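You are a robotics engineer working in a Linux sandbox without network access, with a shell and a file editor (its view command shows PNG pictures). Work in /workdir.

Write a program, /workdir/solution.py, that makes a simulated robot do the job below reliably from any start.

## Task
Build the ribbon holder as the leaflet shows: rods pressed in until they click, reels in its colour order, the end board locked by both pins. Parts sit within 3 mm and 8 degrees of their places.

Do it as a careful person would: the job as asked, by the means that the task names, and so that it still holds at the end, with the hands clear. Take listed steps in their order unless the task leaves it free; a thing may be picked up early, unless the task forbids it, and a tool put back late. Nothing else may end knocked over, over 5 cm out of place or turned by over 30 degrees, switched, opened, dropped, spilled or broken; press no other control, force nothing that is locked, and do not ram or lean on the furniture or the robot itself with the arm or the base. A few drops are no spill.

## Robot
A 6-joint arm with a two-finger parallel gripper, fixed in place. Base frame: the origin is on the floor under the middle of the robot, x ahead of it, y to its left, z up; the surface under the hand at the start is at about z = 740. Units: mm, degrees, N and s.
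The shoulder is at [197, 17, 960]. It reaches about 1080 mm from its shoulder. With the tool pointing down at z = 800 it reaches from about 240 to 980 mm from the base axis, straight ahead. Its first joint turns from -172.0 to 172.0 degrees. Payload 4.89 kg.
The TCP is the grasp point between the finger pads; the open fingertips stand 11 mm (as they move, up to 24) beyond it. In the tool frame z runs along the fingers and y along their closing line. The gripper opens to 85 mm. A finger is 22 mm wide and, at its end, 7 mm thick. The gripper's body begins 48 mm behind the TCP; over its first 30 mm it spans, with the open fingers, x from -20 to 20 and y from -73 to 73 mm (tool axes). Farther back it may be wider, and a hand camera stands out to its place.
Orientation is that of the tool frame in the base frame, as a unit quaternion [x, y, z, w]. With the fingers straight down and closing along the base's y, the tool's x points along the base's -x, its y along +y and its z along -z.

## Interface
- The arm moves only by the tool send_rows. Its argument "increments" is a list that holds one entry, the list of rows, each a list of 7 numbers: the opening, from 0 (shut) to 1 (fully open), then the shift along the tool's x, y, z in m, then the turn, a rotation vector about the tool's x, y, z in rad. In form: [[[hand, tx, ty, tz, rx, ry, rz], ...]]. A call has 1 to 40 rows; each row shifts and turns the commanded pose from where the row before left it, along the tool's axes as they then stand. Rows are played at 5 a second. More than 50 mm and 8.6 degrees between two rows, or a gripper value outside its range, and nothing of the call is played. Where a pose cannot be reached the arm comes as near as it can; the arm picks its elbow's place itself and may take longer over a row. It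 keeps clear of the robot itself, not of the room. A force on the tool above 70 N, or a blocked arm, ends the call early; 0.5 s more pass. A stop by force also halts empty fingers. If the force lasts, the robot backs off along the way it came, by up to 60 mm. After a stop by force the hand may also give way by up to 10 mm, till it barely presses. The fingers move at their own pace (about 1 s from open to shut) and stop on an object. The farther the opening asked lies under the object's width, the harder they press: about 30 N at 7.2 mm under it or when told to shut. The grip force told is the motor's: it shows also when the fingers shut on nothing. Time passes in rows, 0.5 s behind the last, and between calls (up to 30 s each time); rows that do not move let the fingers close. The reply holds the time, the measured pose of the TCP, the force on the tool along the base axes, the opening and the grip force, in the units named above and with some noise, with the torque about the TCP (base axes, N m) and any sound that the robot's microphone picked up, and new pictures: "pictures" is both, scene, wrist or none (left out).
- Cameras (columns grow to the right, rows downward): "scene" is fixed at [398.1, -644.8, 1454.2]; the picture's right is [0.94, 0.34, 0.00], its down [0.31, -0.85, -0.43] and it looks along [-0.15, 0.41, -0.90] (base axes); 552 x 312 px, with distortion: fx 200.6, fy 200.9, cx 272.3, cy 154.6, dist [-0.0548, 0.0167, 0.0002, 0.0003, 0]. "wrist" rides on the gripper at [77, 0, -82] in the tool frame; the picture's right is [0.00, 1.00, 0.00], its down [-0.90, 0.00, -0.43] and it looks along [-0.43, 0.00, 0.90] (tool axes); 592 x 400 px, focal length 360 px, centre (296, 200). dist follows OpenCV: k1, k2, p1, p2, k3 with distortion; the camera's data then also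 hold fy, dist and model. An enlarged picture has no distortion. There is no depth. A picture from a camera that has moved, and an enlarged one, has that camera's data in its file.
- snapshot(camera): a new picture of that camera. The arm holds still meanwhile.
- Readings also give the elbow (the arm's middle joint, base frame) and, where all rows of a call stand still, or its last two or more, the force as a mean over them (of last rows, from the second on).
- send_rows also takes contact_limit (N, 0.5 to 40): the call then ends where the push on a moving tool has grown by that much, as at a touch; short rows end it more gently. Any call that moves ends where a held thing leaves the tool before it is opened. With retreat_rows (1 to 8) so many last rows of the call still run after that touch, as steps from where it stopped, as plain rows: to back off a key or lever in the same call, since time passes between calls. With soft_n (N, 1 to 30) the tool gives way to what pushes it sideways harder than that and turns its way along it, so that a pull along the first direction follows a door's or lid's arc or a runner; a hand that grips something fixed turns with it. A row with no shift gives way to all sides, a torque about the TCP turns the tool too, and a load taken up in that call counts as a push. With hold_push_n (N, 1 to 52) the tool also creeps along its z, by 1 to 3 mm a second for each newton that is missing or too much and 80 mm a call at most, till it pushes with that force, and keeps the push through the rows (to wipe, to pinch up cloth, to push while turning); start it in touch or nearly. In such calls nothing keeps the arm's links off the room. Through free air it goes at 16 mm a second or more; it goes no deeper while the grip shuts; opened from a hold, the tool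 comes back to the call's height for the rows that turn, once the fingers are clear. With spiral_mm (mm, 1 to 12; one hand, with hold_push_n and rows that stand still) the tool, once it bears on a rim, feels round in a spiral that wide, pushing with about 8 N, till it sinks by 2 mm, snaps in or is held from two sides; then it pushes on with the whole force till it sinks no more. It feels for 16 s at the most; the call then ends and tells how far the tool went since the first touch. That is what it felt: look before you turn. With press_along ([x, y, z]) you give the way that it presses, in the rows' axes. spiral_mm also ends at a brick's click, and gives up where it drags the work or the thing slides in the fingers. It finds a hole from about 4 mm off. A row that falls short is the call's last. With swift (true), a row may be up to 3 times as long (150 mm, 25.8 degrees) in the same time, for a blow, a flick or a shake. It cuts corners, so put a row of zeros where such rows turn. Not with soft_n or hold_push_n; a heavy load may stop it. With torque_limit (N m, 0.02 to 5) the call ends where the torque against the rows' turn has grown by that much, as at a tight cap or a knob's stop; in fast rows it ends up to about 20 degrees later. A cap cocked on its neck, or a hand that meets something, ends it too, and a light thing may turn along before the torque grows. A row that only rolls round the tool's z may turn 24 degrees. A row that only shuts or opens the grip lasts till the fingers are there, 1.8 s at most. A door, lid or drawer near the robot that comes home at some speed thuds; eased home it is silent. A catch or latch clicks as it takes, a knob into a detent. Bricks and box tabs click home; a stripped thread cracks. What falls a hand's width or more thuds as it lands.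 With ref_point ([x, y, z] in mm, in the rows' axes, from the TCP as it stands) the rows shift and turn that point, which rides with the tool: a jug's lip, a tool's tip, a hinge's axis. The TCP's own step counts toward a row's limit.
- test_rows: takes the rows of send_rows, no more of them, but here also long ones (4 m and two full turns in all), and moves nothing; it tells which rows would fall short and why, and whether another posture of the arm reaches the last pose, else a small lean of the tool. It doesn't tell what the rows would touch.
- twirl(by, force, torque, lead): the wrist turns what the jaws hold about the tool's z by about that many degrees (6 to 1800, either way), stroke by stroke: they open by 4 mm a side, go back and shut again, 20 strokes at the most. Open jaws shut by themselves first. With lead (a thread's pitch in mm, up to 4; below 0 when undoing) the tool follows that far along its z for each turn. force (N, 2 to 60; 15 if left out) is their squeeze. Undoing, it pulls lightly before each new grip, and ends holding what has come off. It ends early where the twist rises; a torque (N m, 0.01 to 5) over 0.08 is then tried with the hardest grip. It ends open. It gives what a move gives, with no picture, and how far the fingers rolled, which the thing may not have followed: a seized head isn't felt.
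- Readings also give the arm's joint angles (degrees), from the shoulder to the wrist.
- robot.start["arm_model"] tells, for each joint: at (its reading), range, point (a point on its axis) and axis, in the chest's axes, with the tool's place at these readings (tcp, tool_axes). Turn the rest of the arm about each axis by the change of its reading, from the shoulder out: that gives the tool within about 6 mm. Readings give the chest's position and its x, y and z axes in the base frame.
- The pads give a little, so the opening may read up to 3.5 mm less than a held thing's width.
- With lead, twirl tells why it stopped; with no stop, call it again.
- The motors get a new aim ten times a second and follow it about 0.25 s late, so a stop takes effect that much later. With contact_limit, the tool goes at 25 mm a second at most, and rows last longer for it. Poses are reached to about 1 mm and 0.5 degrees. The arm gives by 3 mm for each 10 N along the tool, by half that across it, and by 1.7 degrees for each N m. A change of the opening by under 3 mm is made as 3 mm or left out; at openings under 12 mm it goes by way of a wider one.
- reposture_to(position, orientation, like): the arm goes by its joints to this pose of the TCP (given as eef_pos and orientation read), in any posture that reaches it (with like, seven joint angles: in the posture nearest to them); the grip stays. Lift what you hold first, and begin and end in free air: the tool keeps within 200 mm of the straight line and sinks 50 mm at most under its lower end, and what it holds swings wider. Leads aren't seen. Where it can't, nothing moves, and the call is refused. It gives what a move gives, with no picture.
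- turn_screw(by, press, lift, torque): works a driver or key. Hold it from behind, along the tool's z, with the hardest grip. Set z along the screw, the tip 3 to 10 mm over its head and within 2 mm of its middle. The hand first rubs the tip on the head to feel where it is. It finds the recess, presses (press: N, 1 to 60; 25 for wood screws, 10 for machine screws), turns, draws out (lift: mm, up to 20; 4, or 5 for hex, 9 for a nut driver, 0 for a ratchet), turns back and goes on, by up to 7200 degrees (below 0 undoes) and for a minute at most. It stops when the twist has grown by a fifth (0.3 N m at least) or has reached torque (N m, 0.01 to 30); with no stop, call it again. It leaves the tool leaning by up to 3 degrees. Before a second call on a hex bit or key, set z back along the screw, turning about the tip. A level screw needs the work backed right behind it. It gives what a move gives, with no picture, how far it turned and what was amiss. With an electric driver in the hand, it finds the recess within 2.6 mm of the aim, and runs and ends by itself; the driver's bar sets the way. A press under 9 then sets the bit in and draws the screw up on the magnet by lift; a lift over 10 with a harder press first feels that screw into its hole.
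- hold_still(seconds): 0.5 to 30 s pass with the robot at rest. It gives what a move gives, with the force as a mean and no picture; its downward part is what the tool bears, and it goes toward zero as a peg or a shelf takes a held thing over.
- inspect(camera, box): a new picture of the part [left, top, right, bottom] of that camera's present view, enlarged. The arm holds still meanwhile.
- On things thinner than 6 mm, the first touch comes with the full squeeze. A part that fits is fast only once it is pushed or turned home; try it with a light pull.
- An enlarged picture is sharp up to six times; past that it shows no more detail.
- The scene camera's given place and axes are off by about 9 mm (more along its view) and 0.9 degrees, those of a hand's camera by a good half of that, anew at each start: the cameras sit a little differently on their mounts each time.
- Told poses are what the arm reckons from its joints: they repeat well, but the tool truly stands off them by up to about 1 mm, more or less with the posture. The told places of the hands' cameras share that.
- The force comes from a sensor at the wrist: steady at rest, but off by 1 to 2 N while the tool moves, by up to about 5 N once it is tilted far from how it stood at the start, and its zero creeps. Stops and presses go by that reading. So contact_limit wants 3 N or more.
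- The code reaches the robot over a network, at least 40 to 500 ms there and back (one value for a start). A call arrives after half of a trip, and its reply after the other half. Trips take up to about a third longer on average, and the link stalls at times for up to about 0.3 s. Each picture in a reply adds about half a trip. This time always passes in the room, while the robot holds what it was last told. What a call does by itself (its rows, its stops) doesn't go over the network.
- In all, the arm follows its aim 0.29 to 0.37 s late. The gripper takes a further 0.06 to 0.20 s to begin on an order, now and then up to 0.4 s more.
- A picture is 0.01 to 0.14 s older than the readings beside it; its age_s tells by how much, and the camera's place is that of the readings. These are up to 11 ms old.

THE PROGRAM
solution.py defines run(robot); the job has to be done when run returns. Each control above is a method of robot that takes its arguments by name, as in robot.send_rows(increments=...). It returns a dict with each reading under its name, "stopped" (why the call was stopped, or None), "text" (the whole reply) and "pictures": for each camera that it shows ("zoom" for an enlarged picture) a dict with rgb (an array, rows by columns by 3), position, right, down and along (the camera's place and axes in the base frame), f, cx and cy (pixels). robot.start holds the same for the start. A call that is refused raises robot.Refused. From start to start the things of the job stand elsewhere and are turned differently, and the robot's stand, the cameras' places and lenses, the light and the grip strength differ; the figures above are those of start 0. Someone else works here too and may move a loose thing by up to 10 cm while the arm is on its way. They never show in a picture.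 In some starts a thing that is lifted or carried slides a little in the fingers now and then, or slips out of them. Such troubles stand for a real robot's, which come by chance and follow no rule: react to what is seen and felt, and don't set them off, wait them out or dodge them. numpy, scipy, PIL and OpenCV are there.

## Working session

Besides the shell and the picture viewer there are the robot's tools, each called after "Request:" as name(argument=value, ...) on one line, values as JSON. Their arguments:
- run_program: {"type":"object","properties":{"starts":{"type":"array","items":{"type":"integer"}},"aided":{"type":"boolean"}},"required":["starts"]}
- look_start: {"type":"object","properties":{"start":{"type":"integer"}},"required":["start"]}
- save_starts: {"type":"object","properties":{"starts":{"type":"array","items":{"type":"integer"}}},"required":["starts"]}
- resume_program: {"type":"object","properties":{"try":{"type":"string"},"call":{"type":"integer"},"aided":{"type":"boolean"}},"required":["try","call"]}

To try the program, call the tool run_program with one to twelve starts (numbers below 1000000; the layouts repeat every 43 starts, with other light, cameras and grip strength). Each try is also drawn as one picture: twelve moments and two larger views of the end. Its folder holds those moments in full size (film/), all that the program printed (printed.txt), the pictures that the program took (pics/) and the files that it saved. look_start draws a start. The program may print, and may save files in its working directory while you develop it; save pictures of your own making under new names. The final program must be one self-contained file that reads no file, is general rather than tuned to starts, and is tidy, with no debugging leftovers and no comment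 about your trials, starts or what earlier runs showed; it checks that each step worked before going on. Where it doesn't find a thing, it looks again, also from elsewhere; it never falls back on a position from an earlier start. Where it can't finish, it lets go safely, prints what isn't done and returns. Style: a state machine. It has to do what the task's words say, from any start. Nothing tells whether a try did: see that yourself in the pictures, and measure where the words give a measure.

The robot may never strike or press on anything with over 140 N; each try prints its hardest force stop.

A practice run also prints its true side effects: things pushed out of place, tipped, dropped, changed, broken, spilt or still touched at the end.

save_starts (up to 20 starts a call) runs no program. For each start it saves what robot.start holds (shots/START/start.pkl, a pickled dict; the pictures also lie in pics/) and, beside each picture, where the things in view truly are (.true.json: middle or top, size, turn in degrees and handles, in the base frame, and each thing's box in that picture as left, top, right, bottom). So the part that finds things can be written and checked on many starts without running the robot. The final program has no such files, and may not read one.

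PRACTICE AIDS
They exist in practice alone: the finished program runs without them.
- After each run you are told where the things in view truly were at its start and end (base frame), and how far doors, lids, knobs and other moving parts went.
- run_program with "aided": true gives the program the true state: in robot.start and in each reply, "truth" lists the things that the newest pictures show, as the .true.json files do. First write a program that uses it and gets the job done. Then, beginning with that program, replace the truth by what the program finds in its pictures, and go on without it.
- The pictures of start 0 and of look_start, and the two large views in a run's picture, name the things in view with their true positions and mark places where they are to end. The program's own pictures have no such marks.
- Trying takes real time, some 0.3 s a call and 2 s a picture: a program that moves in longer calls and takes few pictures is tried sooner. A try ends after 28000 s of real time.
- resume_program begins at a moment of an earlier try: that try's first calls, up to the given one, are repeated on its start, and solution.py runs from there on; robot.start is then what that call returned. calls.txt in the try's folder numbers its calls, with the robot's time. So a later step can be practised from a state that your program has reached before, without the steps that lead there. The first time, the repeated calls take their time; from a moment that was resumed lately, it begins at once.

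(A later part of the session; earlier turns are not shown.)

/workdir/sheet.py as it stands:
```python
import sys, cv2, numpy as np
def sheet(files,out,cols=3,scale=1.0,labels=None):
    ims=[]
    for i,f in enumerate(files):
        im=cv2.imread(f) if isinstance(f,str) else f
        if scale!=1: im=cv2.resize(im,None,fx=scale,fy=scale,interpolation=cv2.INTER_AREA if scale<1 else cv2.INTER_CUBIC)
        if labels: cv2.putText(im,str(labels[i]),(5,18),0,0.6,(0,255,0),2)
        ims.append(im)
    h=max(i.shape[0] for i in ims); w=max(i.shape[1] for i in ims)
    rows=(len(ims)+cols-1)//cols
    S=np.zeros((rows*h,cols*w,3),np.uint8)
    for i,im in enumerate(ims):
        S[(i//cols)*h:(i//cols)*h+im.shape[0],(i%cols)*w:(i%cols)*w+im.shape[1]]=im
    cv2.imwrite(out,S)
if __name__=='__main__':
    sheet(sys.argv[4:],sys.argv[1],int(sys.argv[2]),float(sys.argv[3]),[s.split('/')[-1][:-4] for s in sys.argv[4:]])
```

Request:
run_program(starts=[7], aided=true)

```text
start 7: the program ran to its end; ended at 10 s after 9 calls; force stops 0; side effects: none; picture: runs/005_start7/film.png
truly, at the start (base frame, mm): locking pin middle [416.0, 227.0, 761.0], turned -9.0 degrees; locking pin middle [468.0, 91.0, 766.0], turned -86.0 degrees; end board middle [416.0, 3.0, 791.0], turned -86.0 degrees; red ribbon reel middle [465.0, 646.0, 776.0], turned 160.0 degrees; yellow ribbon reel middle [357.0, 566.0, 776.0], turned 160.0 degrees; green ribbon reel middle [478.0, 705.0, 776.0], turned 160.0 degrees; blue ribbon reel middle [373.0, 636.0, 776.0], turned 160.0 degrees; purple ribbon reel middle [439.0, 527.0, 776.0], turned 160.0 degrees; orange ribbon reel middle [388.0, 707.0, 776.0], turned 160.0 degrees; pink ribbon reel middle [452.0, 589.0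, 776.0], turned 160.0 degrees; holder rod middle [356.0, 98.0, 771.0], turned 92.0 degrees; holder rod middle [408.0, 102.0, 771.0], turned 92.0 degrees; rod rest middle [411.0, 75.0, 755.0], turned -86.0 degrees; ribbon holder leaflet middle [738.0, 305.0, 873.0], turned -97.0 degrees
truly, at the end (base frame, mm): locking pin middle [416.0, 227.0, 761.0], turned -9.0 degrees; locking pin middle [468.0, 91.0, 766.0], turned -86.0 degrees; end board middle [416.0, 3.0, 791.0], turned -86.0 degrees; red ribbon reel middle [465.0, 646.0, 776.0], turned 160.0 degrees; yellow ribbon reel middle [357.0, 566.0, 776.0], turned 160.0 degrees; green ribbon reel middle [478.0, 705.0, 776.0], turned 160.0 degrees; blue ribbon reel middle [373.0, 636.0, 776.0], turned 160.0 degrees; purple ribbon reel middle [439.0, 527.0, 776.0], turned 160.0 degrees; orange ribbon reel middle [388.0, 707.0, 776.0], turned 160.0 degrees; pink ribbon reel middle [452.0, 589.0, 776.0], turned 160.0 degrees; holder rod middle [356.0, 98.0, 771.0], turned 92.0 degrees; holder rod middle [408.0, 102.0, 771.0], turned 92.0 degrees; rod rest middle [411.0, 75.0, 755.0], turned -86.0 degrees; pom-pom packet middle [345.0, -205.0, 749.0], turned -12.0 degrees; ribbon holder leaflet middle [738.0, 305.0, 873.0], turned -97.0 degrees
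time_s: 0.0
eef_pos: [445.8, 191.8, 1025.2]
orientation: [0.0, 1.0, 0.0, 0.0]
ft_force: [0.0, 0.0, 0.0]
wrist_torque: [0.0, 0.0, 0.0]
gripper_width: 85.2
grip_force: 0.1
joint angles: [8.3, -8.9, 0.0, 115.6, 106.7, 90.0, 8.3]
elbow: [-6.1, -2.9, 1380.0]
chest position: [0.0, 0.1, 959.9]
chest axes: [[1.0, 0.0, 0.0], [0.0, 1.0, 0.0], [0.0, 0.0, 1.0]]
[560 320 960] [559.3, 320.0, 960.5] None 1.9 0.1569686212059538
time_s: 1.9
eef_pos: [559.3, 320.0, 960.5]
orientation: [0.057, 0.938, -0.021, 0.34]
ft_force: [-1.0, 0.0, 1.0]
wrist_torque: [0.02, -0.01, 0.04]
gripper_width: 85.2
grip_force: 0.2
joint angles: [28.4, 14.8, 0.0, 120.9, 170.1, 111.9, 28.5]
elbow: [152.1, 57.9, 1371.0]
joints allow a turn about the tool's z of: [140.0, -200.0]
chest position: [0.0, 0.1, 959.9]
chest axes: [[1.0, 0.0001, 0.0], [-0.0001, 1.0, 0.0], [0.0, 0.0, 1.0]]
dict_keys(['stopped', 'text', 'time_s', 'eef_pos', 'orientation', 'ft_force', 'wrist_torque', 'gripper_width', 'grip_force', 'joint angles', 'elbow', "joints allow a turn about the tool's z of", 'chest position', 'chest axes', 'truth', 'pictures'])
1.48 times; it has an f, cx and cy of its own
{'position': array([448. , 333.4, 973.6]), 'right': array([ 0.1202,  0.9928, -0.001 ]), 'down': array([ 0.4122, -0.049 ,  0.9098]), 'along': array([ 0.9031, -0.1098, -0.4151]), 'f': 532.3, 'cx': 290.1, 'cy': 251.8, 'age_s': 0.041} (400, 592, 3)
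[ 500  340 1000] [500.2, 340.4, 999.3] None 3.4 0.1711429683485936
[420 370 950] [420.4, 370.0, 950.2] None 7.5 0.11460882805729414
[420 100 950] [419.0, 99.9, 950.0] None 9.8 0.472541782737243
```

```bash
cd /workdir; ls -R runs/005_start7; cat runs/005_start7/calls.txt; python3 sheet.py tmp/a.png 3 1 runs/005_start7/pics/*wrist.png runs/005_start7/pics/*zoom.png
```

```text
runs/005_start7:
calls.txt
film
film.png
h1.pkl
h2.pkl
leaf.pkl
pics
printed.txt
solution.py

runs/005_start7/film:
00_0s.png
01_0s.png
02_2s.png
03_2s.png
04_2s.png
05_2s.png
06_8s.png
07_8s.png
08_8s.png
09_8s.png
10_10s.png
11_10s.png

runs/005_start7/pics:
000_scene.json
000_scene.png
000_wrist.json
000_wrist.png
001_scene.json
001_scene.png
001_wrist.json
001_wrist.png
002_zoom.json
002_zoom.png
003_wrist.json
003_wrist.png
004_zoom.json
004_zoom.png
005_zoom.json
005_zoom.png
006_zoom.json
006_zoom.png
007_zoom.json
007_zoom.png
008_wrist.json
008_wrist.png
010_wrist.json
010_wrist.png
1 1.9 s send_rows
2 2.2 s inspect
3 3.4 s send_rows
4 3.5 s inspect
5 3.7 s inspect
6 3.8 s inspect
7 4.0 s inspect
8 7.5 s send_rows
9 9.8 s send_rows
```

View /workdir/tmp/a.png

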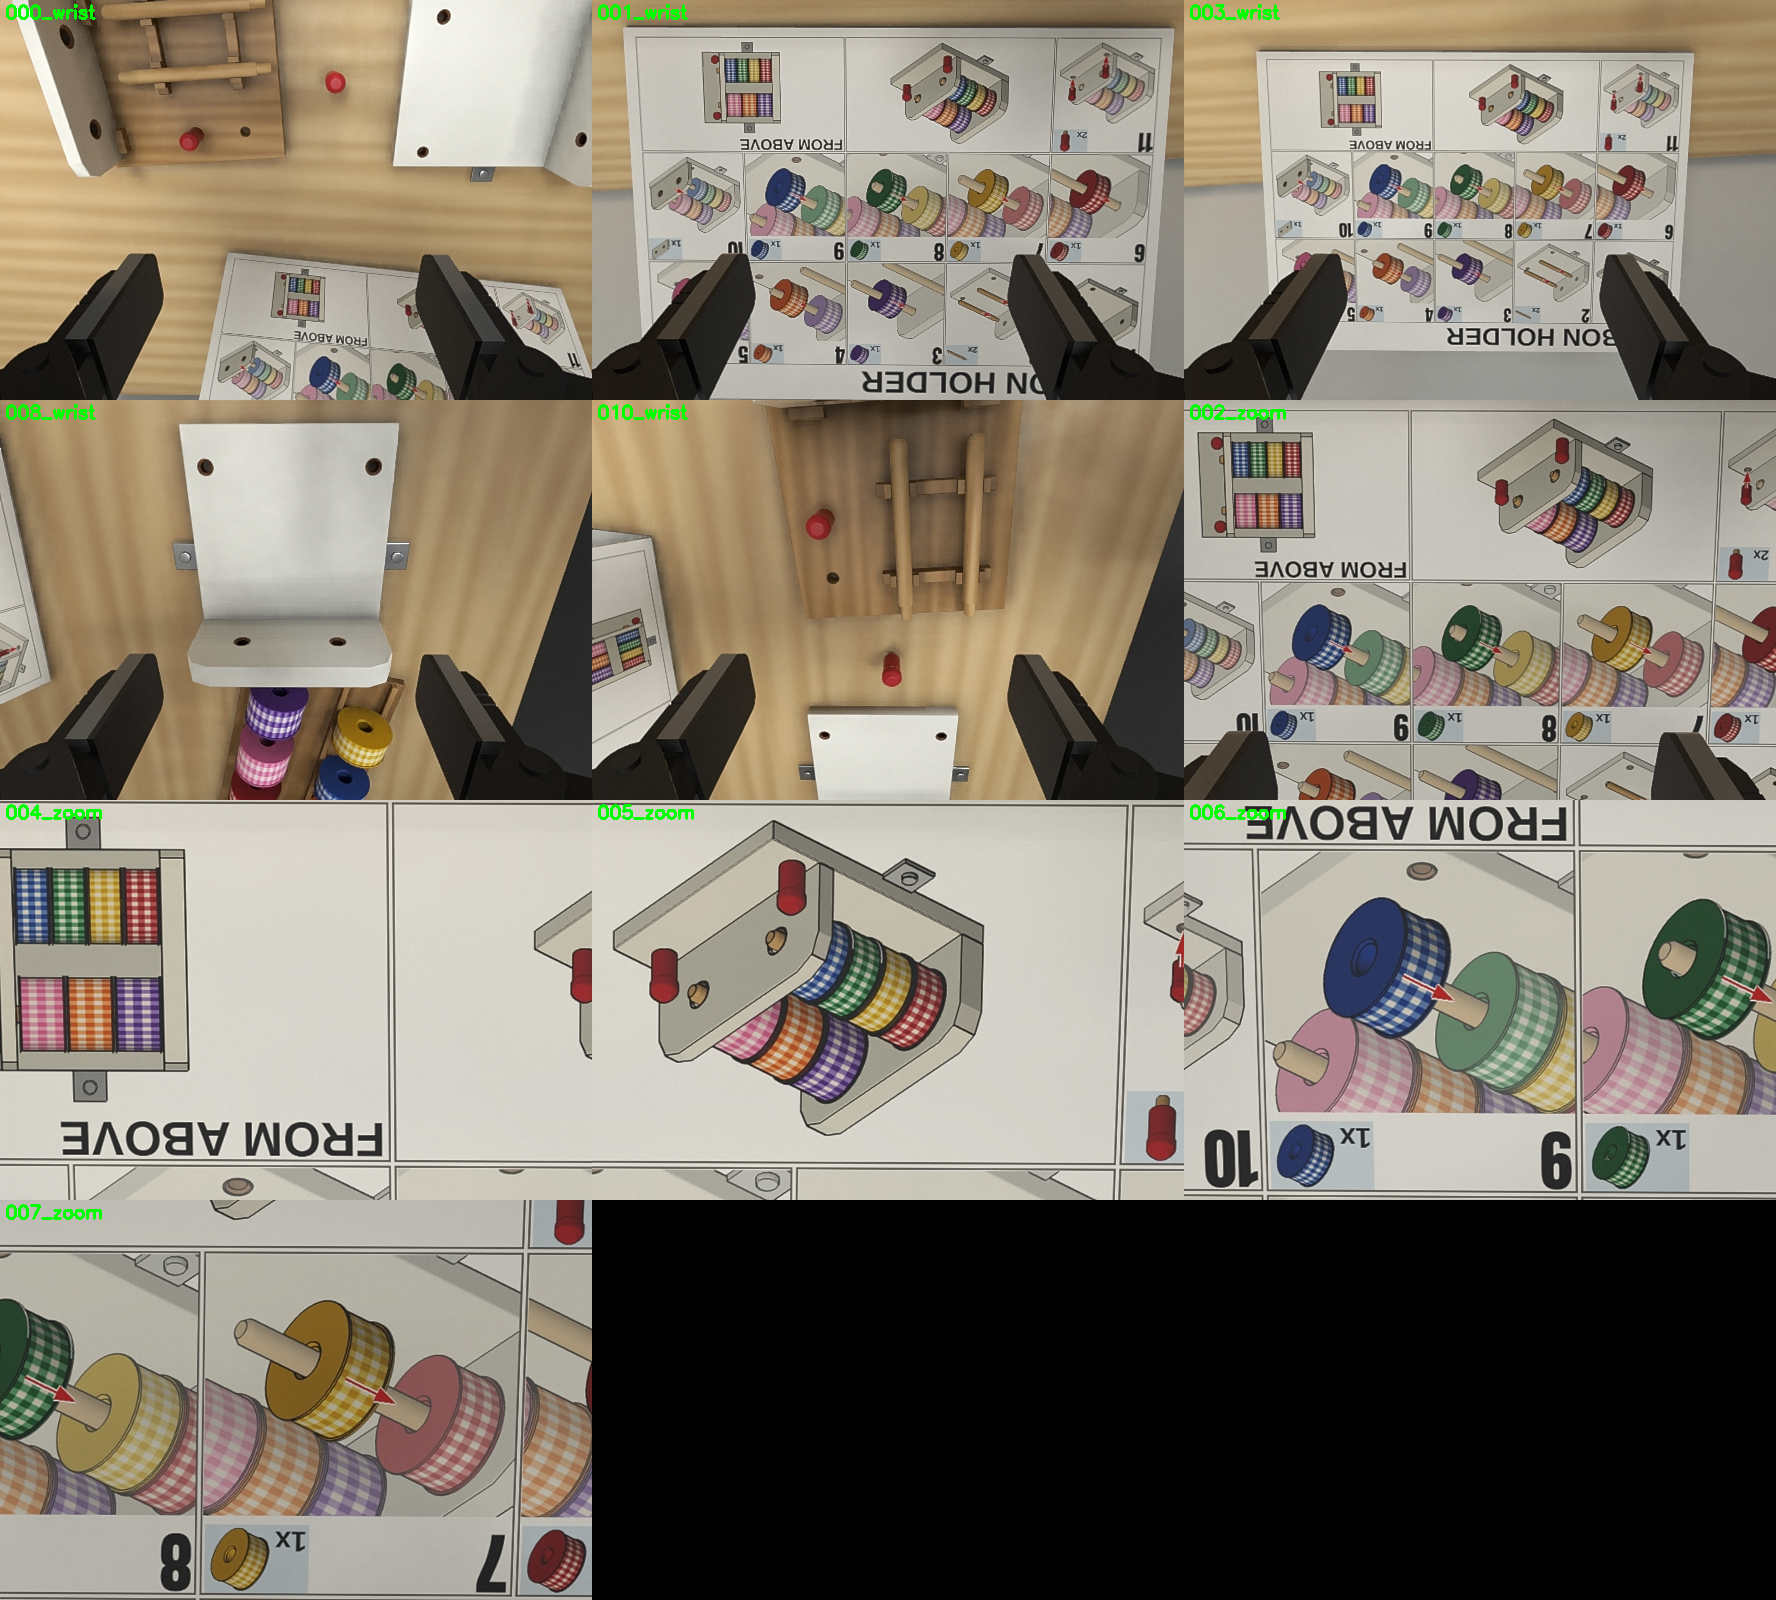

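View /workdir/runs/005_start7/film.png

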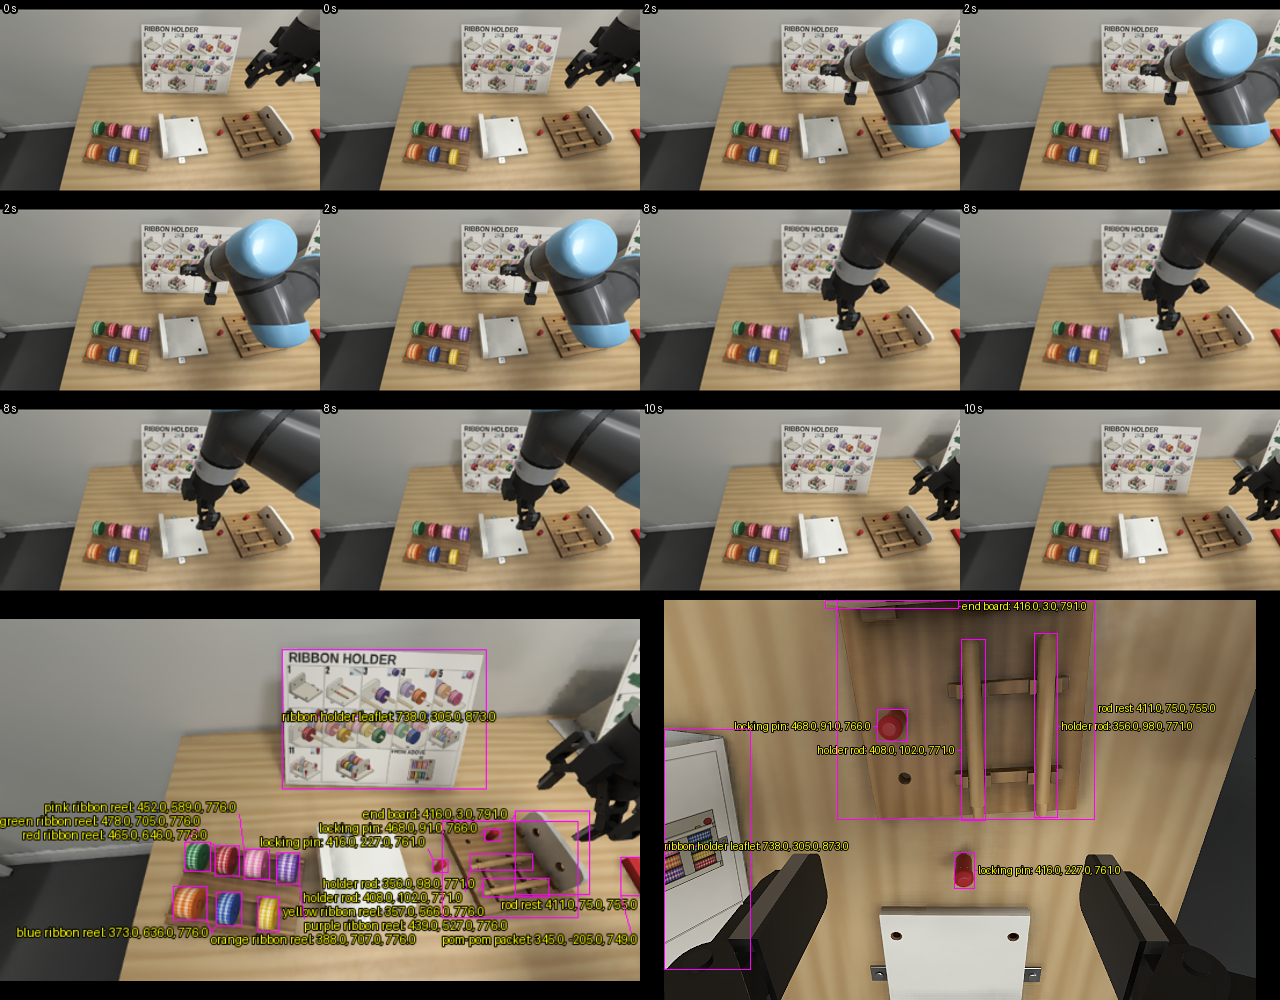

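```bash
cd /workdir; cat > devlib.py <<'E'
import numpy as np, pickle, cv2
from scipy.spatial.transform import Rotation as Rot
CAM_P=np.array([77.,0,-82]); 
def pose(r): return np.array(r['eef_pos'],float), Rot.from_quat(r['orientation']).as_matrix()
def down(yaw, pitch=0, roll=0):
    R=Rot.from_euler('z',yaw,degrees=True).as_matrix()@np.diag([-1.,1,-1])
    return R@Rot.from_euler('y',pitch,degrees=True).as_matrix()@Rot.from_euler('x',roll,degrees=True).as_matrix()
class A:
    def __init__(s,robot): s.robot=robot; s.r=robot.start; s.n=0; s.hand=1
    def move(s,p,R,pictures='none',step=40,**k):
        p0,R0=pose(s.r); rv=Rot.from_matrix(R0.T@R).as_rotvec(); d=np.array(p)-p0
        n=max(1,int(np.ceil(max(np.linalg.norm(d)/step,np.degrees(np.linalg.norm(rv))/8))))
        rows=[]; Rc=R0
        for i in range(n):
            rows.append([s.hand,*(Rc.T@d/n/1000),*(rv/n)]); Rc=Rc@Rot.from_rotvec(rv/n).as_matrix()
        if pictures!='none': rows+= [[s.hand,0,0,0,0,0,0]]*2
        s.r=s.robot.send_rows(increments=[[[float(x) for x in r] for r in rows]],pictures=pictures,**k)
        print(np.round(p,1),s.r['eef_pos'],s.r['stopped'],s.r['time_s'], round(np.degrees(Rot.from_matrix(pose(s.r)[1].T@R).magnitude()),2),s.r['ft_force'],s.r['gripper_width'])
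        return s.r
    def view(s,target,dist,yaw,pitch=0,roll=0,up=8):
        R=down(yaw,pitch,roll)
        a=np.radians(25.46-up)
        al=R@np.array([-np.sin(a),0,np.cos(a)])
        return s.move(np.array(target)-al*dist-R@CAM_P,R,'wrist')
    def zoom(s,pt,half):
        c=s.r['pictures']['wrist']; d=np.array(pt)-c['position']; z=d@c['along']
        u=c['cx']+c['f']*(d@c['right'])/z; v=c['cy']+c['f']*(d@c['down'])/z; h=half*c['f']/z
        b=[int(max(0,u-h*1.48)),int(max(0,v-h)),int(min(592,u+h*1.48)),int(min(400,v+h))]
        r=s.robot.inspect(camera='wrist',box=b); print(b,r['text']); return r
E
cat devlib.py > solution.py; cat >> solution.py <<'E'
def run(robot):
    a=A(robot)
    H=np.array([425,405,770.])
    a.view(H,260,90,15)
    a.view(H,260,90,-20)
    a.zoom([425,465,790],45)
    a.move([420,380,1000],down(45))
    a.view(H,260,30,-10)
    a.view(H,260,-30,-10)
    a.view(H,260,-80,0)
    a.move([420,380,1000],down(45))
    a.view(H,260,140,0)
    # reels
    C=np.array([410,620,776.])
    a.view(C,300,70,10)
    a.zoom([357,566,776],40)
    a.view(C,300,-20,10)
    a.zoom([357,566,776],40)
    # rest
    a.move([420,300,1000],down(0))
    T=np.array([411,75,770.])
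    a.view(T,280,0,15)
    a.zoom([408,160,771],25)
    a.zoom([408,40,771],25)
    a.view(T,280,-86,-10)
    a.zoom([416,3,791],60)
    a.move([420,200,1000],down(0))
    a.view([416,227,761],260,0,-35)
    a.zoom([416,227,761],30)
    a.view([411,75,770],280,0,-30)
    a.zoom([468,91,766],30)
E
```

```text
(no output)
```

Request:
run_program(starts=[7])

```text
start 7: the program ran to its end; ended at 45 s after 24 calls; force stops 0; side effects: none; picture: runs/006_start7/film.png
truly, at the start (base frame, mm): locking pin middle [416.0, 227.0, 761.0], turned -9.0 degrees; locking pin middle [468.0, 91.0, 766.0], turned -86.0 degrees; end board middle [416.0, 3.0, 791.0], turned -86.0 degrees; red ribbon reel middle [465.0, 646.0, 776.0], turned 160.0 degrees; yellow ribbon reel middle [357.0, 566.0, 776.0], turned 160.0 degrees; green ribbon reel middle [478.0, 705.0, 776.0], turned 160.0 degrees; blue ribbon reel middle [373.0, 636.0, 776.0], turned 160.0 degrees; purple ribbon reel middle [439.0, 527.0, 776.0], turned 160.0 degrees; orange ribbon reel middle [388.0, 707.0, 776.0], turned 160.0 degrees; pink ribbon reel middle [452.0, 589.0, 776.0], turned 160.0 degrees; holder rod middle [356.0, 98.0, 771.0], turned 92.0 degrees; holder rod middle [408.0, 102.0, 771.0], turned 92.0 degrees; rod rest middle [411.0, 75.0, 755.0], turned -86.0 degrees; ribbon holder leaflet middle [738.0, 305.0, 873.0], turned -97.0 degrees
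truly, at the end (base frame, mm): locking pin middle [416.0, 227.0, 761.0], turned -9.0 degrees; locking pin middle [468.0, 91.0, 766.0], turned -86.0 degrees; end board middle [416.0, 3.0, 791.0], turned -86.0 degrees; red ribbon reel middle [465.0, 646.0, 776.0], turned 160.0 degrees; yellow ribbon reel middle [357.0, 566.0, 776.0], turned 160.0 degrees; green ribbon reel middle [478.0, 705.0, 776.0], turned 160.0 degrees; blue ribbon reel middle [373.0, 636.0, 776.0], turned 160.0 degrees; purple ribbon reel middle [439.0, 527.0, 776.0], turned 160.0 degrees; orange ribbon reel middle [388.0, 707.0, 776.0], turned 160.0 degrees; pink ribbon reel middle [452.0, 589.0, 776.0], turned 160.0 degrees; holder rod middle [356.0, 98.0, 771.0], turned 92.0 degrees; holder rod middle [408.0, 102.0, 771.0], turned 92.0 degrees; rod rest middle [411.0, 75.0, 755.0], turned -86.0 degrees; ribbon holder leaflet middle [738.0, 305.0, 873.0], turned -97.0 degrees; pom-pom packet middle [345.0, -205.0, 749.0], turned -12.0 degrees; reel cradle middle [416.0, 627.0, 748.0], turned -103.0 degrees
[425.  447.  930.6] [425.3, 447.0, 930.1] None 3.5 0.18 [-0.7, 0.2, -0.1] 85.2
[425.  347.3 925.7] [425.0, 347.4, 926.2] None 5.7 0.09 [1.1, -1.0, 0.8] 85.2
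[211, 167, 378, 280] 3.54 times; it has an f, cx and cy of its own
[ 420  380 1000] [420.3, 380.0, 1000.1] None 8.1 0.41 [0.1, -0.1, 0.1] 85.2
[399.2 390.1 933.3] [399.1, 390.5, 933.7] None 9.8 0.29 [0.1, -0.4, 0.9] 85.2
[399.2 419.9 933.3] [399.1, 420.3, 932.9] None 12.6 0.11 [0.2, -0.1, 0.4] 85.2
[424.8 406.  936. ] [425.1, 405.4, 935.8] None 15.2 0.43 [0.0, 0.2, -0.1] 85.2
[ 420  380 1000] [420.2, 379.9, 999.7] None 19.2 0.26 [0.4, -0.2, -0.3] 85.2
[425.8 404.4 936. ] [425.3, 404.5, 936.8] None 22.8 0.17 [0.5, -0.5, 0.6] 85.2
[417.7 641.3 979.3] [417.4, 640.9, 978.4] None 25.8 0.16 [0.3, 0.5, 0.2] 85.2
[259, 9, 412, 113] 3.85 times; it has an f, cx and cy of its own
[431.3 612.3 979.3] [431.7, 612.3, 979.3] None 29.6 0.26 [0.2, -0.5, -0.2] 85.2
[137, 60, 285, 160] 4.00 times; it has an f, cx and cy of its own
[ 420  300 1000] [418.9, 300.1, 1000.0] None 32.1 0.26 [0.3, -0.3, 0.3] 85.2
[452.1  75.  950.6] [452.7, 75.2, 951.2] None 34.5 0.13 [0.4, 0.0, 0.0] 85.2
[358, 114, 455, 179] 6.10 times; it has an f, cx and cy of its own
[202, 113, 298, 179] 6.06 times; it has an f, cx and cy of its own
[408.3 114.  951.1] [408.0, 113.6, 950.2] None 38.4 0.19 [-0.2, 0.3, 0.1] 85.2
[191, 165, 403, 309] 2.78 times; it has an f, cx and cy of its own
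[ 420  200 1000] [420.3, 200.1, 1000.3] None 41.5 0.16 [0.9, -0.2, -0.3] 85.2
[319.9 227.  896.4] [319.8, 227.2, 896.7] None 43.7 0.38 [-0.2, -0.5, 0.8] 85.2
[233, 108, 357, 192] 4.76 times; it has an f, cx and cy of its own
[312.4  75.  926.8] [318.9, 215.2, 899.3] None 44.8 4.82 [-0.1, -0.1, 1.1] 85.2
[95, 157, 201, 228] 5.58 times; it has an f, cx and cy of its own
```

```bash
cd /workdir; ls runs/006_start7/pics/*.png | xargs -n1 basename | tr '\n' ' '; python3 sheet.py tmp/a.png 3 1 $(ls runs/006_start7/pics/*.png | grep -v scene | sed -n '2,10p'); python3 sheet.py tmp/b.png 3 1 $(ls runs/006_start7/pics/*.png | grep -v scene | sed -n '11,22p')
```

```text
000_scene.png 000_wrist.png 001_wrist.png 002_wrist.png 004_zoom.png 006_wrist.png 007_wrist.png 009_wrist.png 012_wrist.png 013_wrist.png 015_zoom.png 016_wrist.png 017_zoom.png 020_wrist.png 021_zoom.png 022_zoom.png 023_wrist.png 025_zoom.png 027_wrist.png 029_zoom.png 030_wrist.png 031_zoom.png 
```

View /workdir/tmp/a.png

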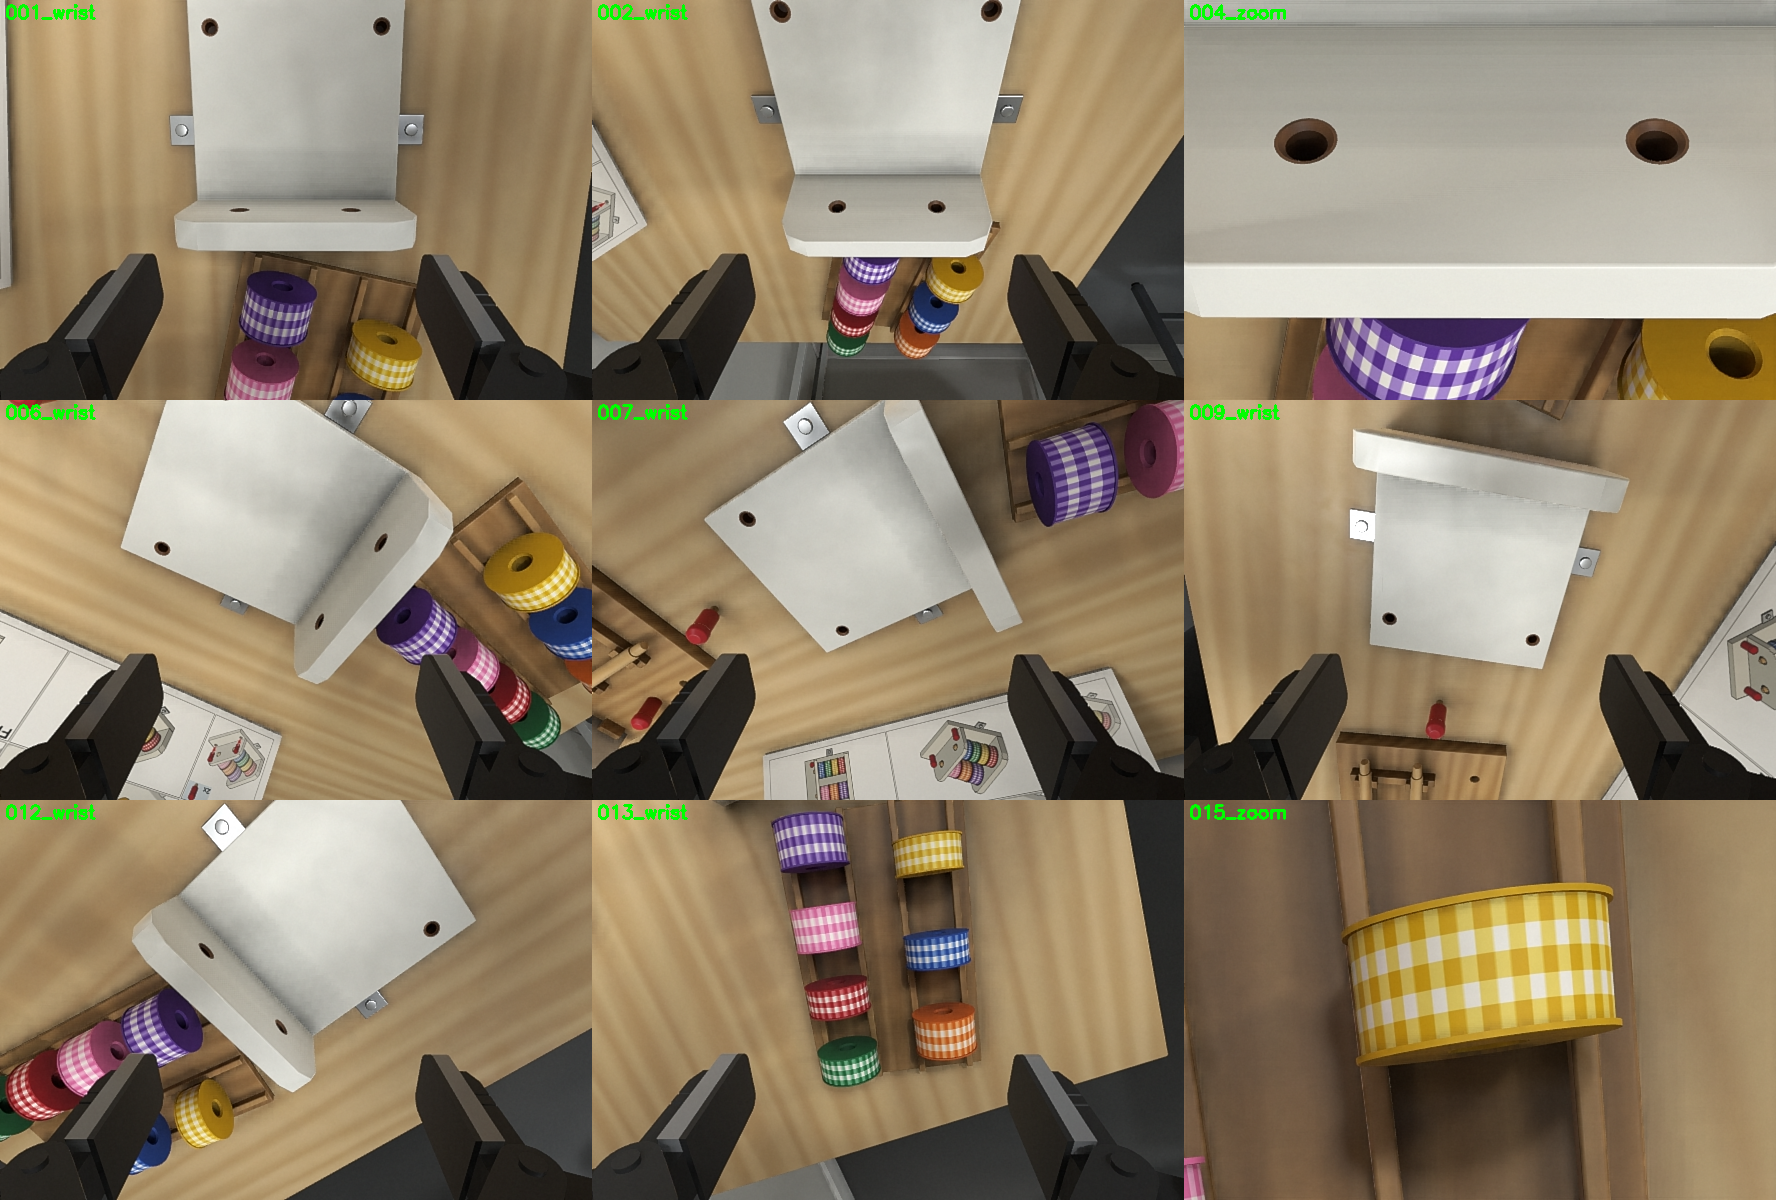

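View /workdir/tmp/b.png

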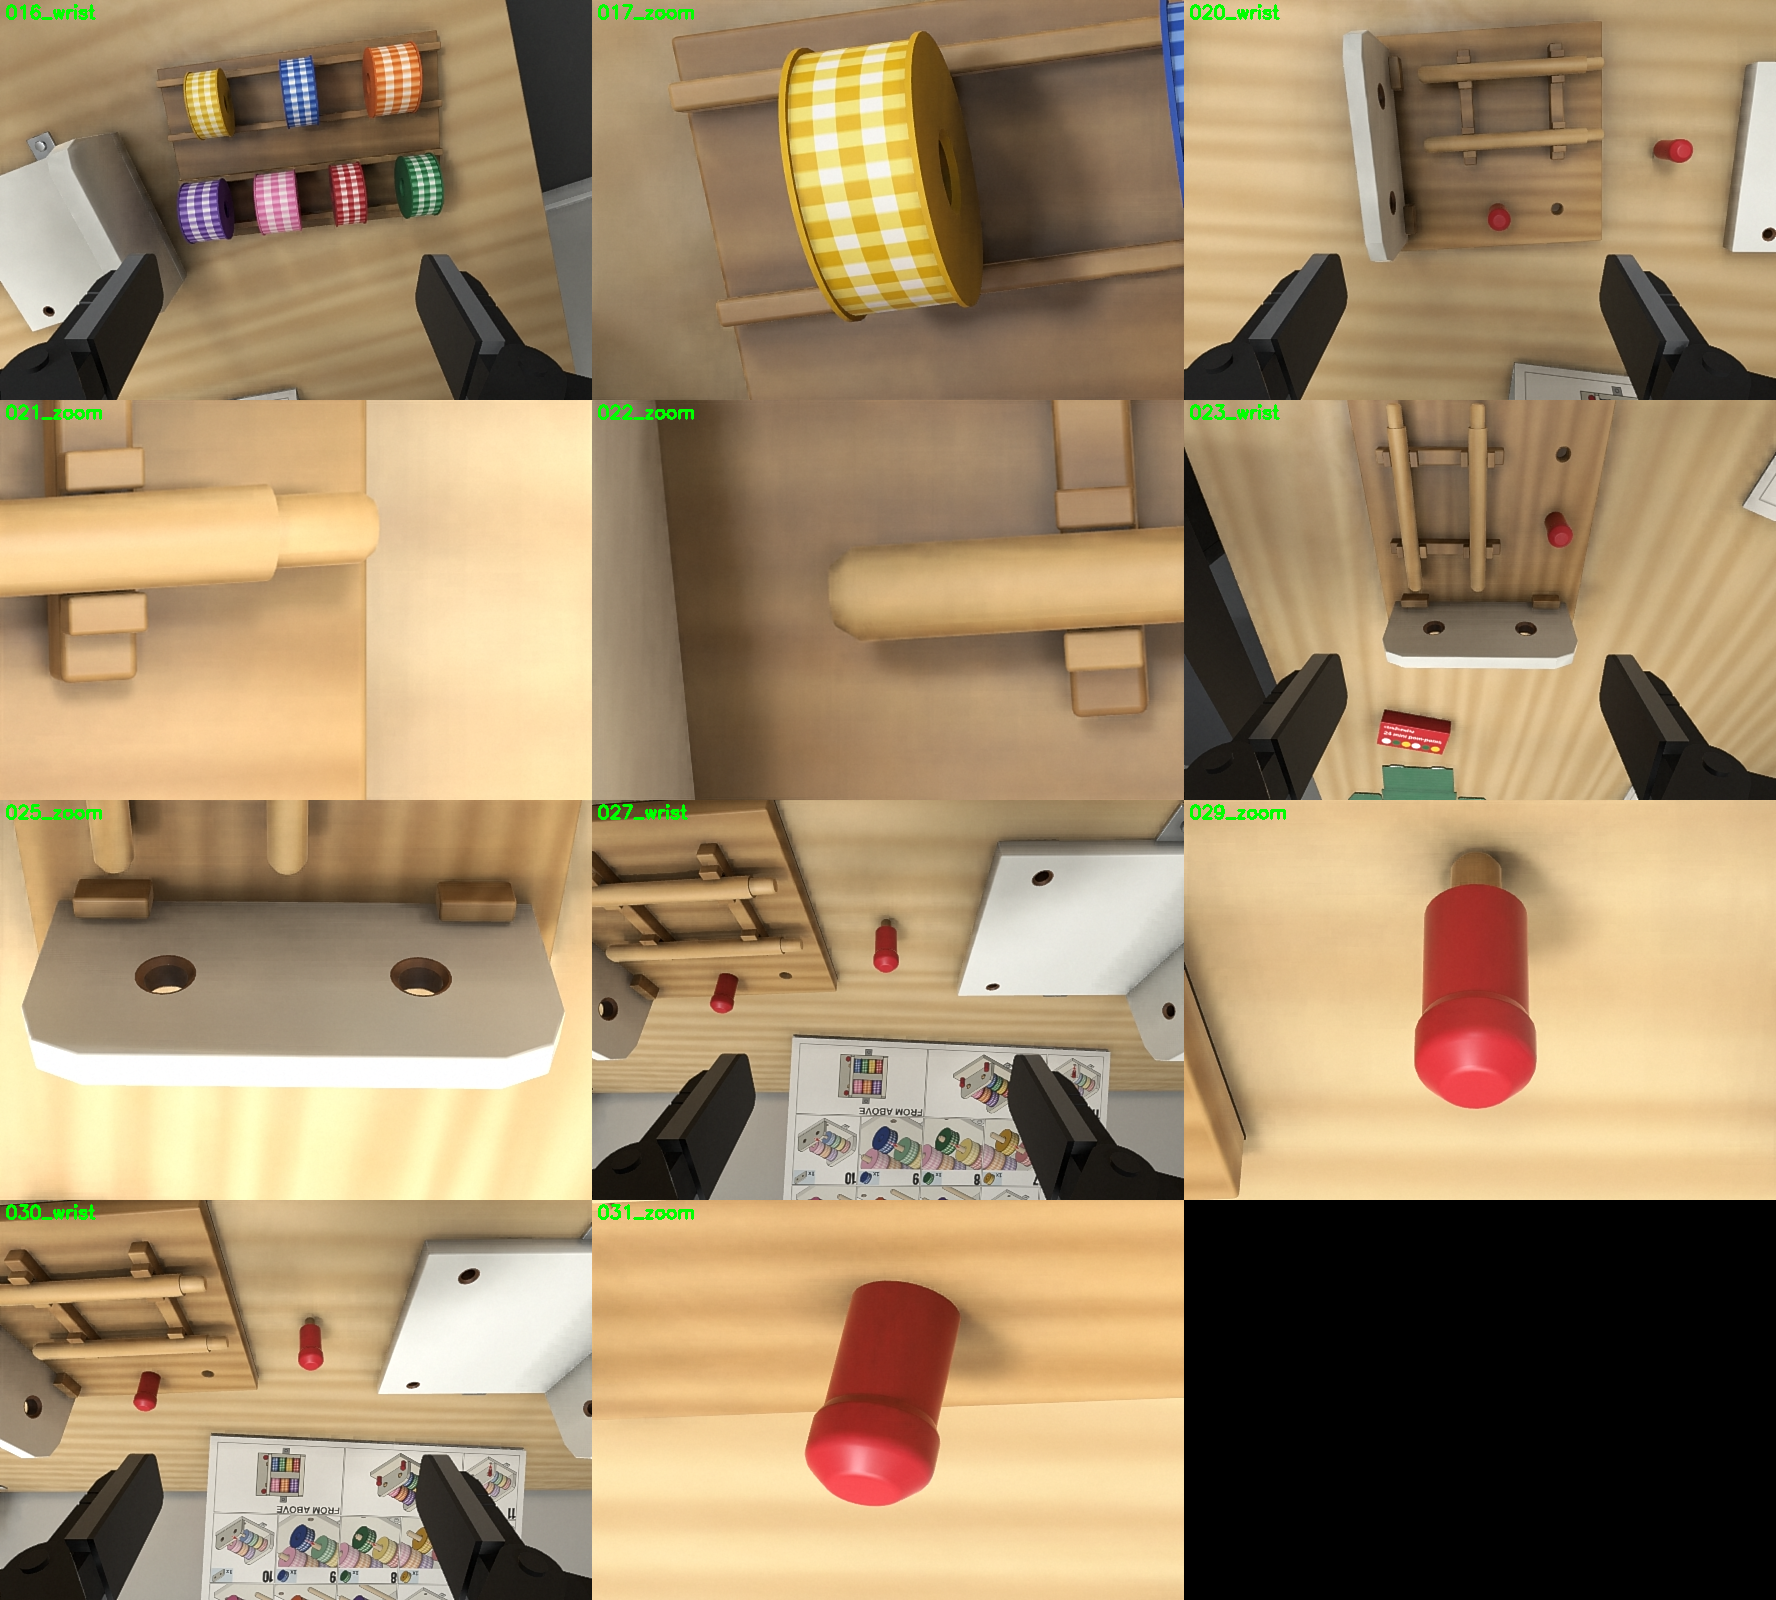

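```bash
cd /workdir; cat > tmp/tri.py <<'E'
import json,numpy as np
from scipy.optimize import least_squares
from scipy.spatial.transform import Rotation as Rot
D='runs/006_start7/pics/'
def cam(n):
    c=json.load(open(D+n+'.json')); return np.array(c['position']),np.array([c['right'],c['down'],c['along']]).T,c['f'],c['cx'],c['cy']
obs={
'001_wrist':dict(pf=(210,27),pn=(381,26),uf=(240,210),un=(352,210),if_=(197,200),in_=(396,200),sf=(181,130),sn=(411,129)),
'002_wrist':dict(pf=(188,11),pn=(399,10),uf=(245,206),un=(345,207),if_=(203,175),in_=(389,175),sf=(175,111),sn=(415,110)),
'006_wrist':dict(pf=(162,148),uf=(319,222),un=(381,142),cf=(121,147),if_=(295,225),sn=(349,9),sf=(235,202)),
'007_wrist':dict(pn=(155,118),pf=(250,230),cn=(112,120),cf=(236,252),sn=(213,26)),
'009_wrist':dict(pn=(205,218),pf=(348,239),cn=(186,243),cf=(358,268),sn=(178,126),sf=(401,163)),
'012_wrist':dict(pn=(431,128),uf=(206,151),un=(281,227),cn=(475,120),in_=(313,236),sf=(222,27),sn=(372,204)),
}
names=sorted({k for o in obs.values() for k in o})
def res(x):
    out=[]
    for n,o in obs.items():
        p,R,f,cx,cy=cam(n); p=p+R@x[3:6]; R=R@Rot.from_rotvec(x[:3]).as_matrix()
        for k,uv in o.items():
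            i=names.index(k); q=R.T@(x[6+3*i:9+3*i]-p); out+=[f*q[0]/q[2]+cx-uv[0]-.5,f*q[1]/q[2]+cy-uv[1]-.5]
    return np.r_[out,x[:3]*20,x[3:6]/10]
x0=np.r_[np.zeros(6),np.tile([425,400,760.],len(names))]
r=least_squares(res,x0); x=r.x
print(np.degrees(x[:3]),x[3:6],np.sqrt(np.mean(r.fun**2)))
P={k:x[6+3*i:9+3*i] for i,k in enumerate(names)}
o=(P['if_']+P['in_'])/2; v=P['pf']-P['pn']; v[2]=0; v/=np.linalg.norm(v); u=np.cross(v,[0,0,1])
print(o,u,v)
for k,p in P.items(): print(k,np.round([(p-o)@u,(p-o)@v,p[2]-740],1))
E
python3 tmp/tri.py
```

```text
[-0.17387951 -0.34592965 -0.67223674] [2.83540109 2.84188624 1.42473608] 0.37033069191773366
[423.04122292 448.57521795 755.83070501] [ 0.01093101 -0.99994025  0.        ] [0.99994025 0.01093101 0.        ]
cf [153.6  77.4  13.6]
cn [153.3 -75.5  14.5]
if_ [ 0.1 76.6 16.1]
in_ [ -0.1 -76.6  15.5]
pf [125.7  61.5  14.2]
pn [125.7 -60.6  13.7]
sf [53.8 89.2  4.8]
sn [ 53.8 -88.1   5. ]
uf [ 0.3 38.  52. ]
un [  0.1 -37.5  51.8]
```

```bash
mkdir -p /workdir/src; cd /workdir; cat > src/a_geom.py <<'E'
import cv2
import numpy as np
from scipy.optimize import least_squares
from scipy.spatial.transform import Rotation

UP = np.array([0.0, 0.0, 1.0])


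def unit(v):
    v = np.asarray(v, float)
    return v / np.maximum(np.linalg.norm(v, axis=-1, keepdims=True), 1e-12)


def turn(rotvec):
    return cv2.Rodrigues(np.asarray(rotvec, float))[0]


def rot_z(deg):
    return turn([0, 0, np.radians(deg)])


def rot_y(deg):
    return turn([0, np.radians(deg), 0])


def rot_x(deg):
    return turn([np.radians(deg), 0, 0])


def wrap(deg):
    return (deg + 180.0) % 360.0 - 180.0


class Pose:
    """A rigid frame: origin p and axes R (columns)."""

    def __init__(self, p=(0, 0, 0), R=None):
        self.p = np.array(p, float)
        self.R = np.eye(3) if R is None else np.array(R, float)

    def __mul__(self, other):
        return Pose(self.p + self.R @ other.p, self.R @ other.R)

    def inv(self):
        return Pose(-self.R.T @ self.p, self.R.T)

    def at(self, points):
        return np.asarray(points, float) @ self.R.T + self.p

    def local(self, points):
        return (np.asarray(points, float) - self.p) @ self.R

    def nudged(self, x):
        return Pose(self.p + self.R @ x[:3], self.R @ turn(x[3:6]))

    def shifted(self, d):
        return Pose(self.p + np.asarray(d, float), self.R)
E
cat > tmp/dims.py <<'E'
import json,sys,cv2,numpy as np
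exec(open('src/a_geom.py').read())
D='runs/006_start7/pics/'
class V:
    def __init__(s,n,D=D):
        c=json.load(open(D+n+'.json')); s.n=n
        R=np.array([c['right'],c['down'],c['along']]).T; U,_,W=np.linalg.svd(R)
        s.told=Pose(c['position'],U@W); s.f=c['f']; s.c=np.array([c['cx'],c['cy']])-.5
        s.bgr=cv2.imread(D+n+'.png'); s.im=cv2.GaussianBlur(s.bgr.astype(np.float32),(0,0),0.7)
    def proj(s,X,m):
        q=s.told.nudged(m).local(X); return s.f*q[:,:2]/q[:,2:]+s.c
def search(v,uv,n,r):
    t=np.arange(-r-1,r+1.01,.5); P=uv[:,None]+n[:,None]*t[None,:,None]
    prof=cv2.remap(v.im,P[...,0].astype(np.float32),P[...,1].astype(np.float32),cv2.INTER_CUBIC,borderMode=cv2.BORDER_REPLICATE)
    g=np.linalg.norm(prof[:,2:]-prof[:,:-2],axis=2); t=t[1:-1]
    k=np.clip((g*np.exp(-.5*(t/r)**2))[:,1:-1].argmax(1)+1,1,len(t)-2); i=np.arange(len(k))
    a,b,c=g[i,k-1],g[i,k],g[i,k+1]; d=t[k]+.5*np.clip(.5*(a-c)/np.minimum(a-2*b+c,-1e-6),-1,1)
    ok=(b>4)&(b>=a)&(b>=c)&(uv[:,0]>4)&(uv[:,0]<588)&(uv[:,1]>4)&(uv[:,1]<396)
    return d,ok,b
def seg(a,b,n=12):
    a,b=np.array(a,float),np.array(b,float); t=np.linspace(.06,.94,n)[:,None]; return a+(b-a)*t,np.tile(unit(b-a),(n,1))
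def circ(c,e1,e2,r,n=24,a0=0,a1=360):
    t=np.radians(np.linspace(a0,a1,n,endpoint=False))[:,None]; e1=np.array(e1,float);e2=np.array(e2,float)
    return np.array(c)+r*(np.cos(t)*e1+np.sin(t)*e2),-np.sin(t)*e1+np.cos(t)*e2
def fit(views,model,P,free,ranges=(4,3,2,2,1.5),show=None,scale=2):
    names=list(free)
    def un(x): Q=dict(P); Q.update(zip(names,x)); return Q
    def M(Q): return np.array([Q['mx'],Q['my'],Q['mz'],*np.radians([Q['ma'],Q['mb'],Q['mc']])])
    x=np.array([P[k] for k in names],float); x0=x.copy()
    for r in ranges:
        data=[]
        for v in views:
            Q=un(x); X,T,vis=model(Q,v.told.nudged(M(Q)).p,v.n); uv=v.proj(X,M(Q)); t=unit(v.proj(X+T*.1,M(Q))-uv); n=np.c_[-t[:,1],t[:,0]]
            z=(v.f/360)**.7
            d,ok,b=search(v,uv,n,r*z); ok&=vis; data.append((v,uv+n*d[:,None],n,ok,z))
        def res(x):
            Q=un(x); out=[]
            for v,tg,n,ok,z in data:
                X=model(Q,v.told.nudged(M(Q)).p,v.n)[0]; out.append(((v.proj(X,M(Q))-tg)*n).sum(1)[ok]/z)
            return np.concatenate(out+[(x-x0)*.05])
        s=least_squares(res,x,loss='cauchy',f_scale=r/5); x=s.x
    Q=un(x); print({k:round(float(Q[k]),2) for k in names},'med',np.median(np.abs(s.fun)))
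    if show:
        ims=[]
        for v,tg,n,ok,z in data:
            im=cv2.resize(v.bgr,None,fx=scale,fy=scale,interpolation=cv2.INTER_CUBIC); X,T,vis=model(Q,v.told.nudged(M(Q)).p,v.n)
            for p,o in zip(v.proj(X,M(Q))[vis],ok[vis]): cv2.circle(im,tuple(np.round((p+.5)*scale-.5).astype(int).tolist()),1,(0,255,0) if o else (255,0,0),-1)
            ims.append(im)
        sys.path.insert(0,'.'); from sheet import sheet; sheet(ims,show,2 if scale>1 else 3)
    return Q
def holder(Q,eye,name):
    F=Pose([Q['x'],Q['y'],Q['z']],rot_z(Q['yaw'])); e=F.local(eye); L,W,h,T,Ht=Q['L'],Q['W'],Q['h'],Q['T'],Q['Ht']; parts=[]
    def add(c,vis=True): parts.append((c[0],c[1],np.full(len(c[0]),vis)))
    add(seg([L,-W,h],[L,W,h])); add(seg([L,-W,0],[L,W,0]),e[0]>L+30)
    for s in (-1,1):
        add(seg([75,s*W,h],[L,s*W,h]),s*e[1]<W); add(seg([75,s*W,0],[L,s*W,0]),s*e[1]>W+30)
        add(circ([Q['pu'],s*Q['pv'],h],[1,0,0],[0,1,0],Q['pr']))
        add(circ([0,s*Q['rv'],Q['rz']],[0,1,0],[0,0,1],Q['rr']),e[0]>70)
    add(seg([0,-50,Ht],[0,50,Ht]),e[0]>70 or e[0]<-20); add(seg([-T,-50,Ht],[-T,50,Ht]))
    X,Tn,vis=[np.concatenate(a) for a in zip(*parts)]
    return F.at(X),Tn@F.R.T,vis
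if __name__=='__main__':
    P=dict(mx=2.8,my=2.8,mz=1.4,ma=-.17,mb=-.35,mc=-.67,x=423.04,y=448.57,z=740,yaw=-89.37,L=153.5,W=76.5,h=14,T=16,Ht=88,pu=125.7,pv=61,pr=6.3,rv=37.8,rz=52,rr=7)
    vs=[V(n) for n in '001_wrist 002_wrist 004_zoom 006_wrist 007_wrist 009_wrist 012_wrist 020_wrist 027_wrist'.split()]
    Q=fit(vs,holder,P,list(P),(6,5,4,3,2,2,1.5),'tmp/a.png',1)
    json.dump(Q,open('tmp/Q.json','w'))
E
python3 tmp/dims.py
```

```text
{'mx': 3.6, 'my': 4.16, 'mz': -2.33, 'ma': -0.02, 'mb': -0.57, 'mc': -0.13, 'x': 424.05, 'y': 448.91, 'z': 740.97, 'yaw': -89.98, 'L': 155.98, 'W': 77.69, 'h': 13.19, 'T': 17.79, 'Ht': 85.0, 'pu': 127.12, 'pv': 62.09, 'pr': 5.97, 'rv': 38.1, 'rz': 51.02, 'rr': 6.65} med 0.12239032604880759
```

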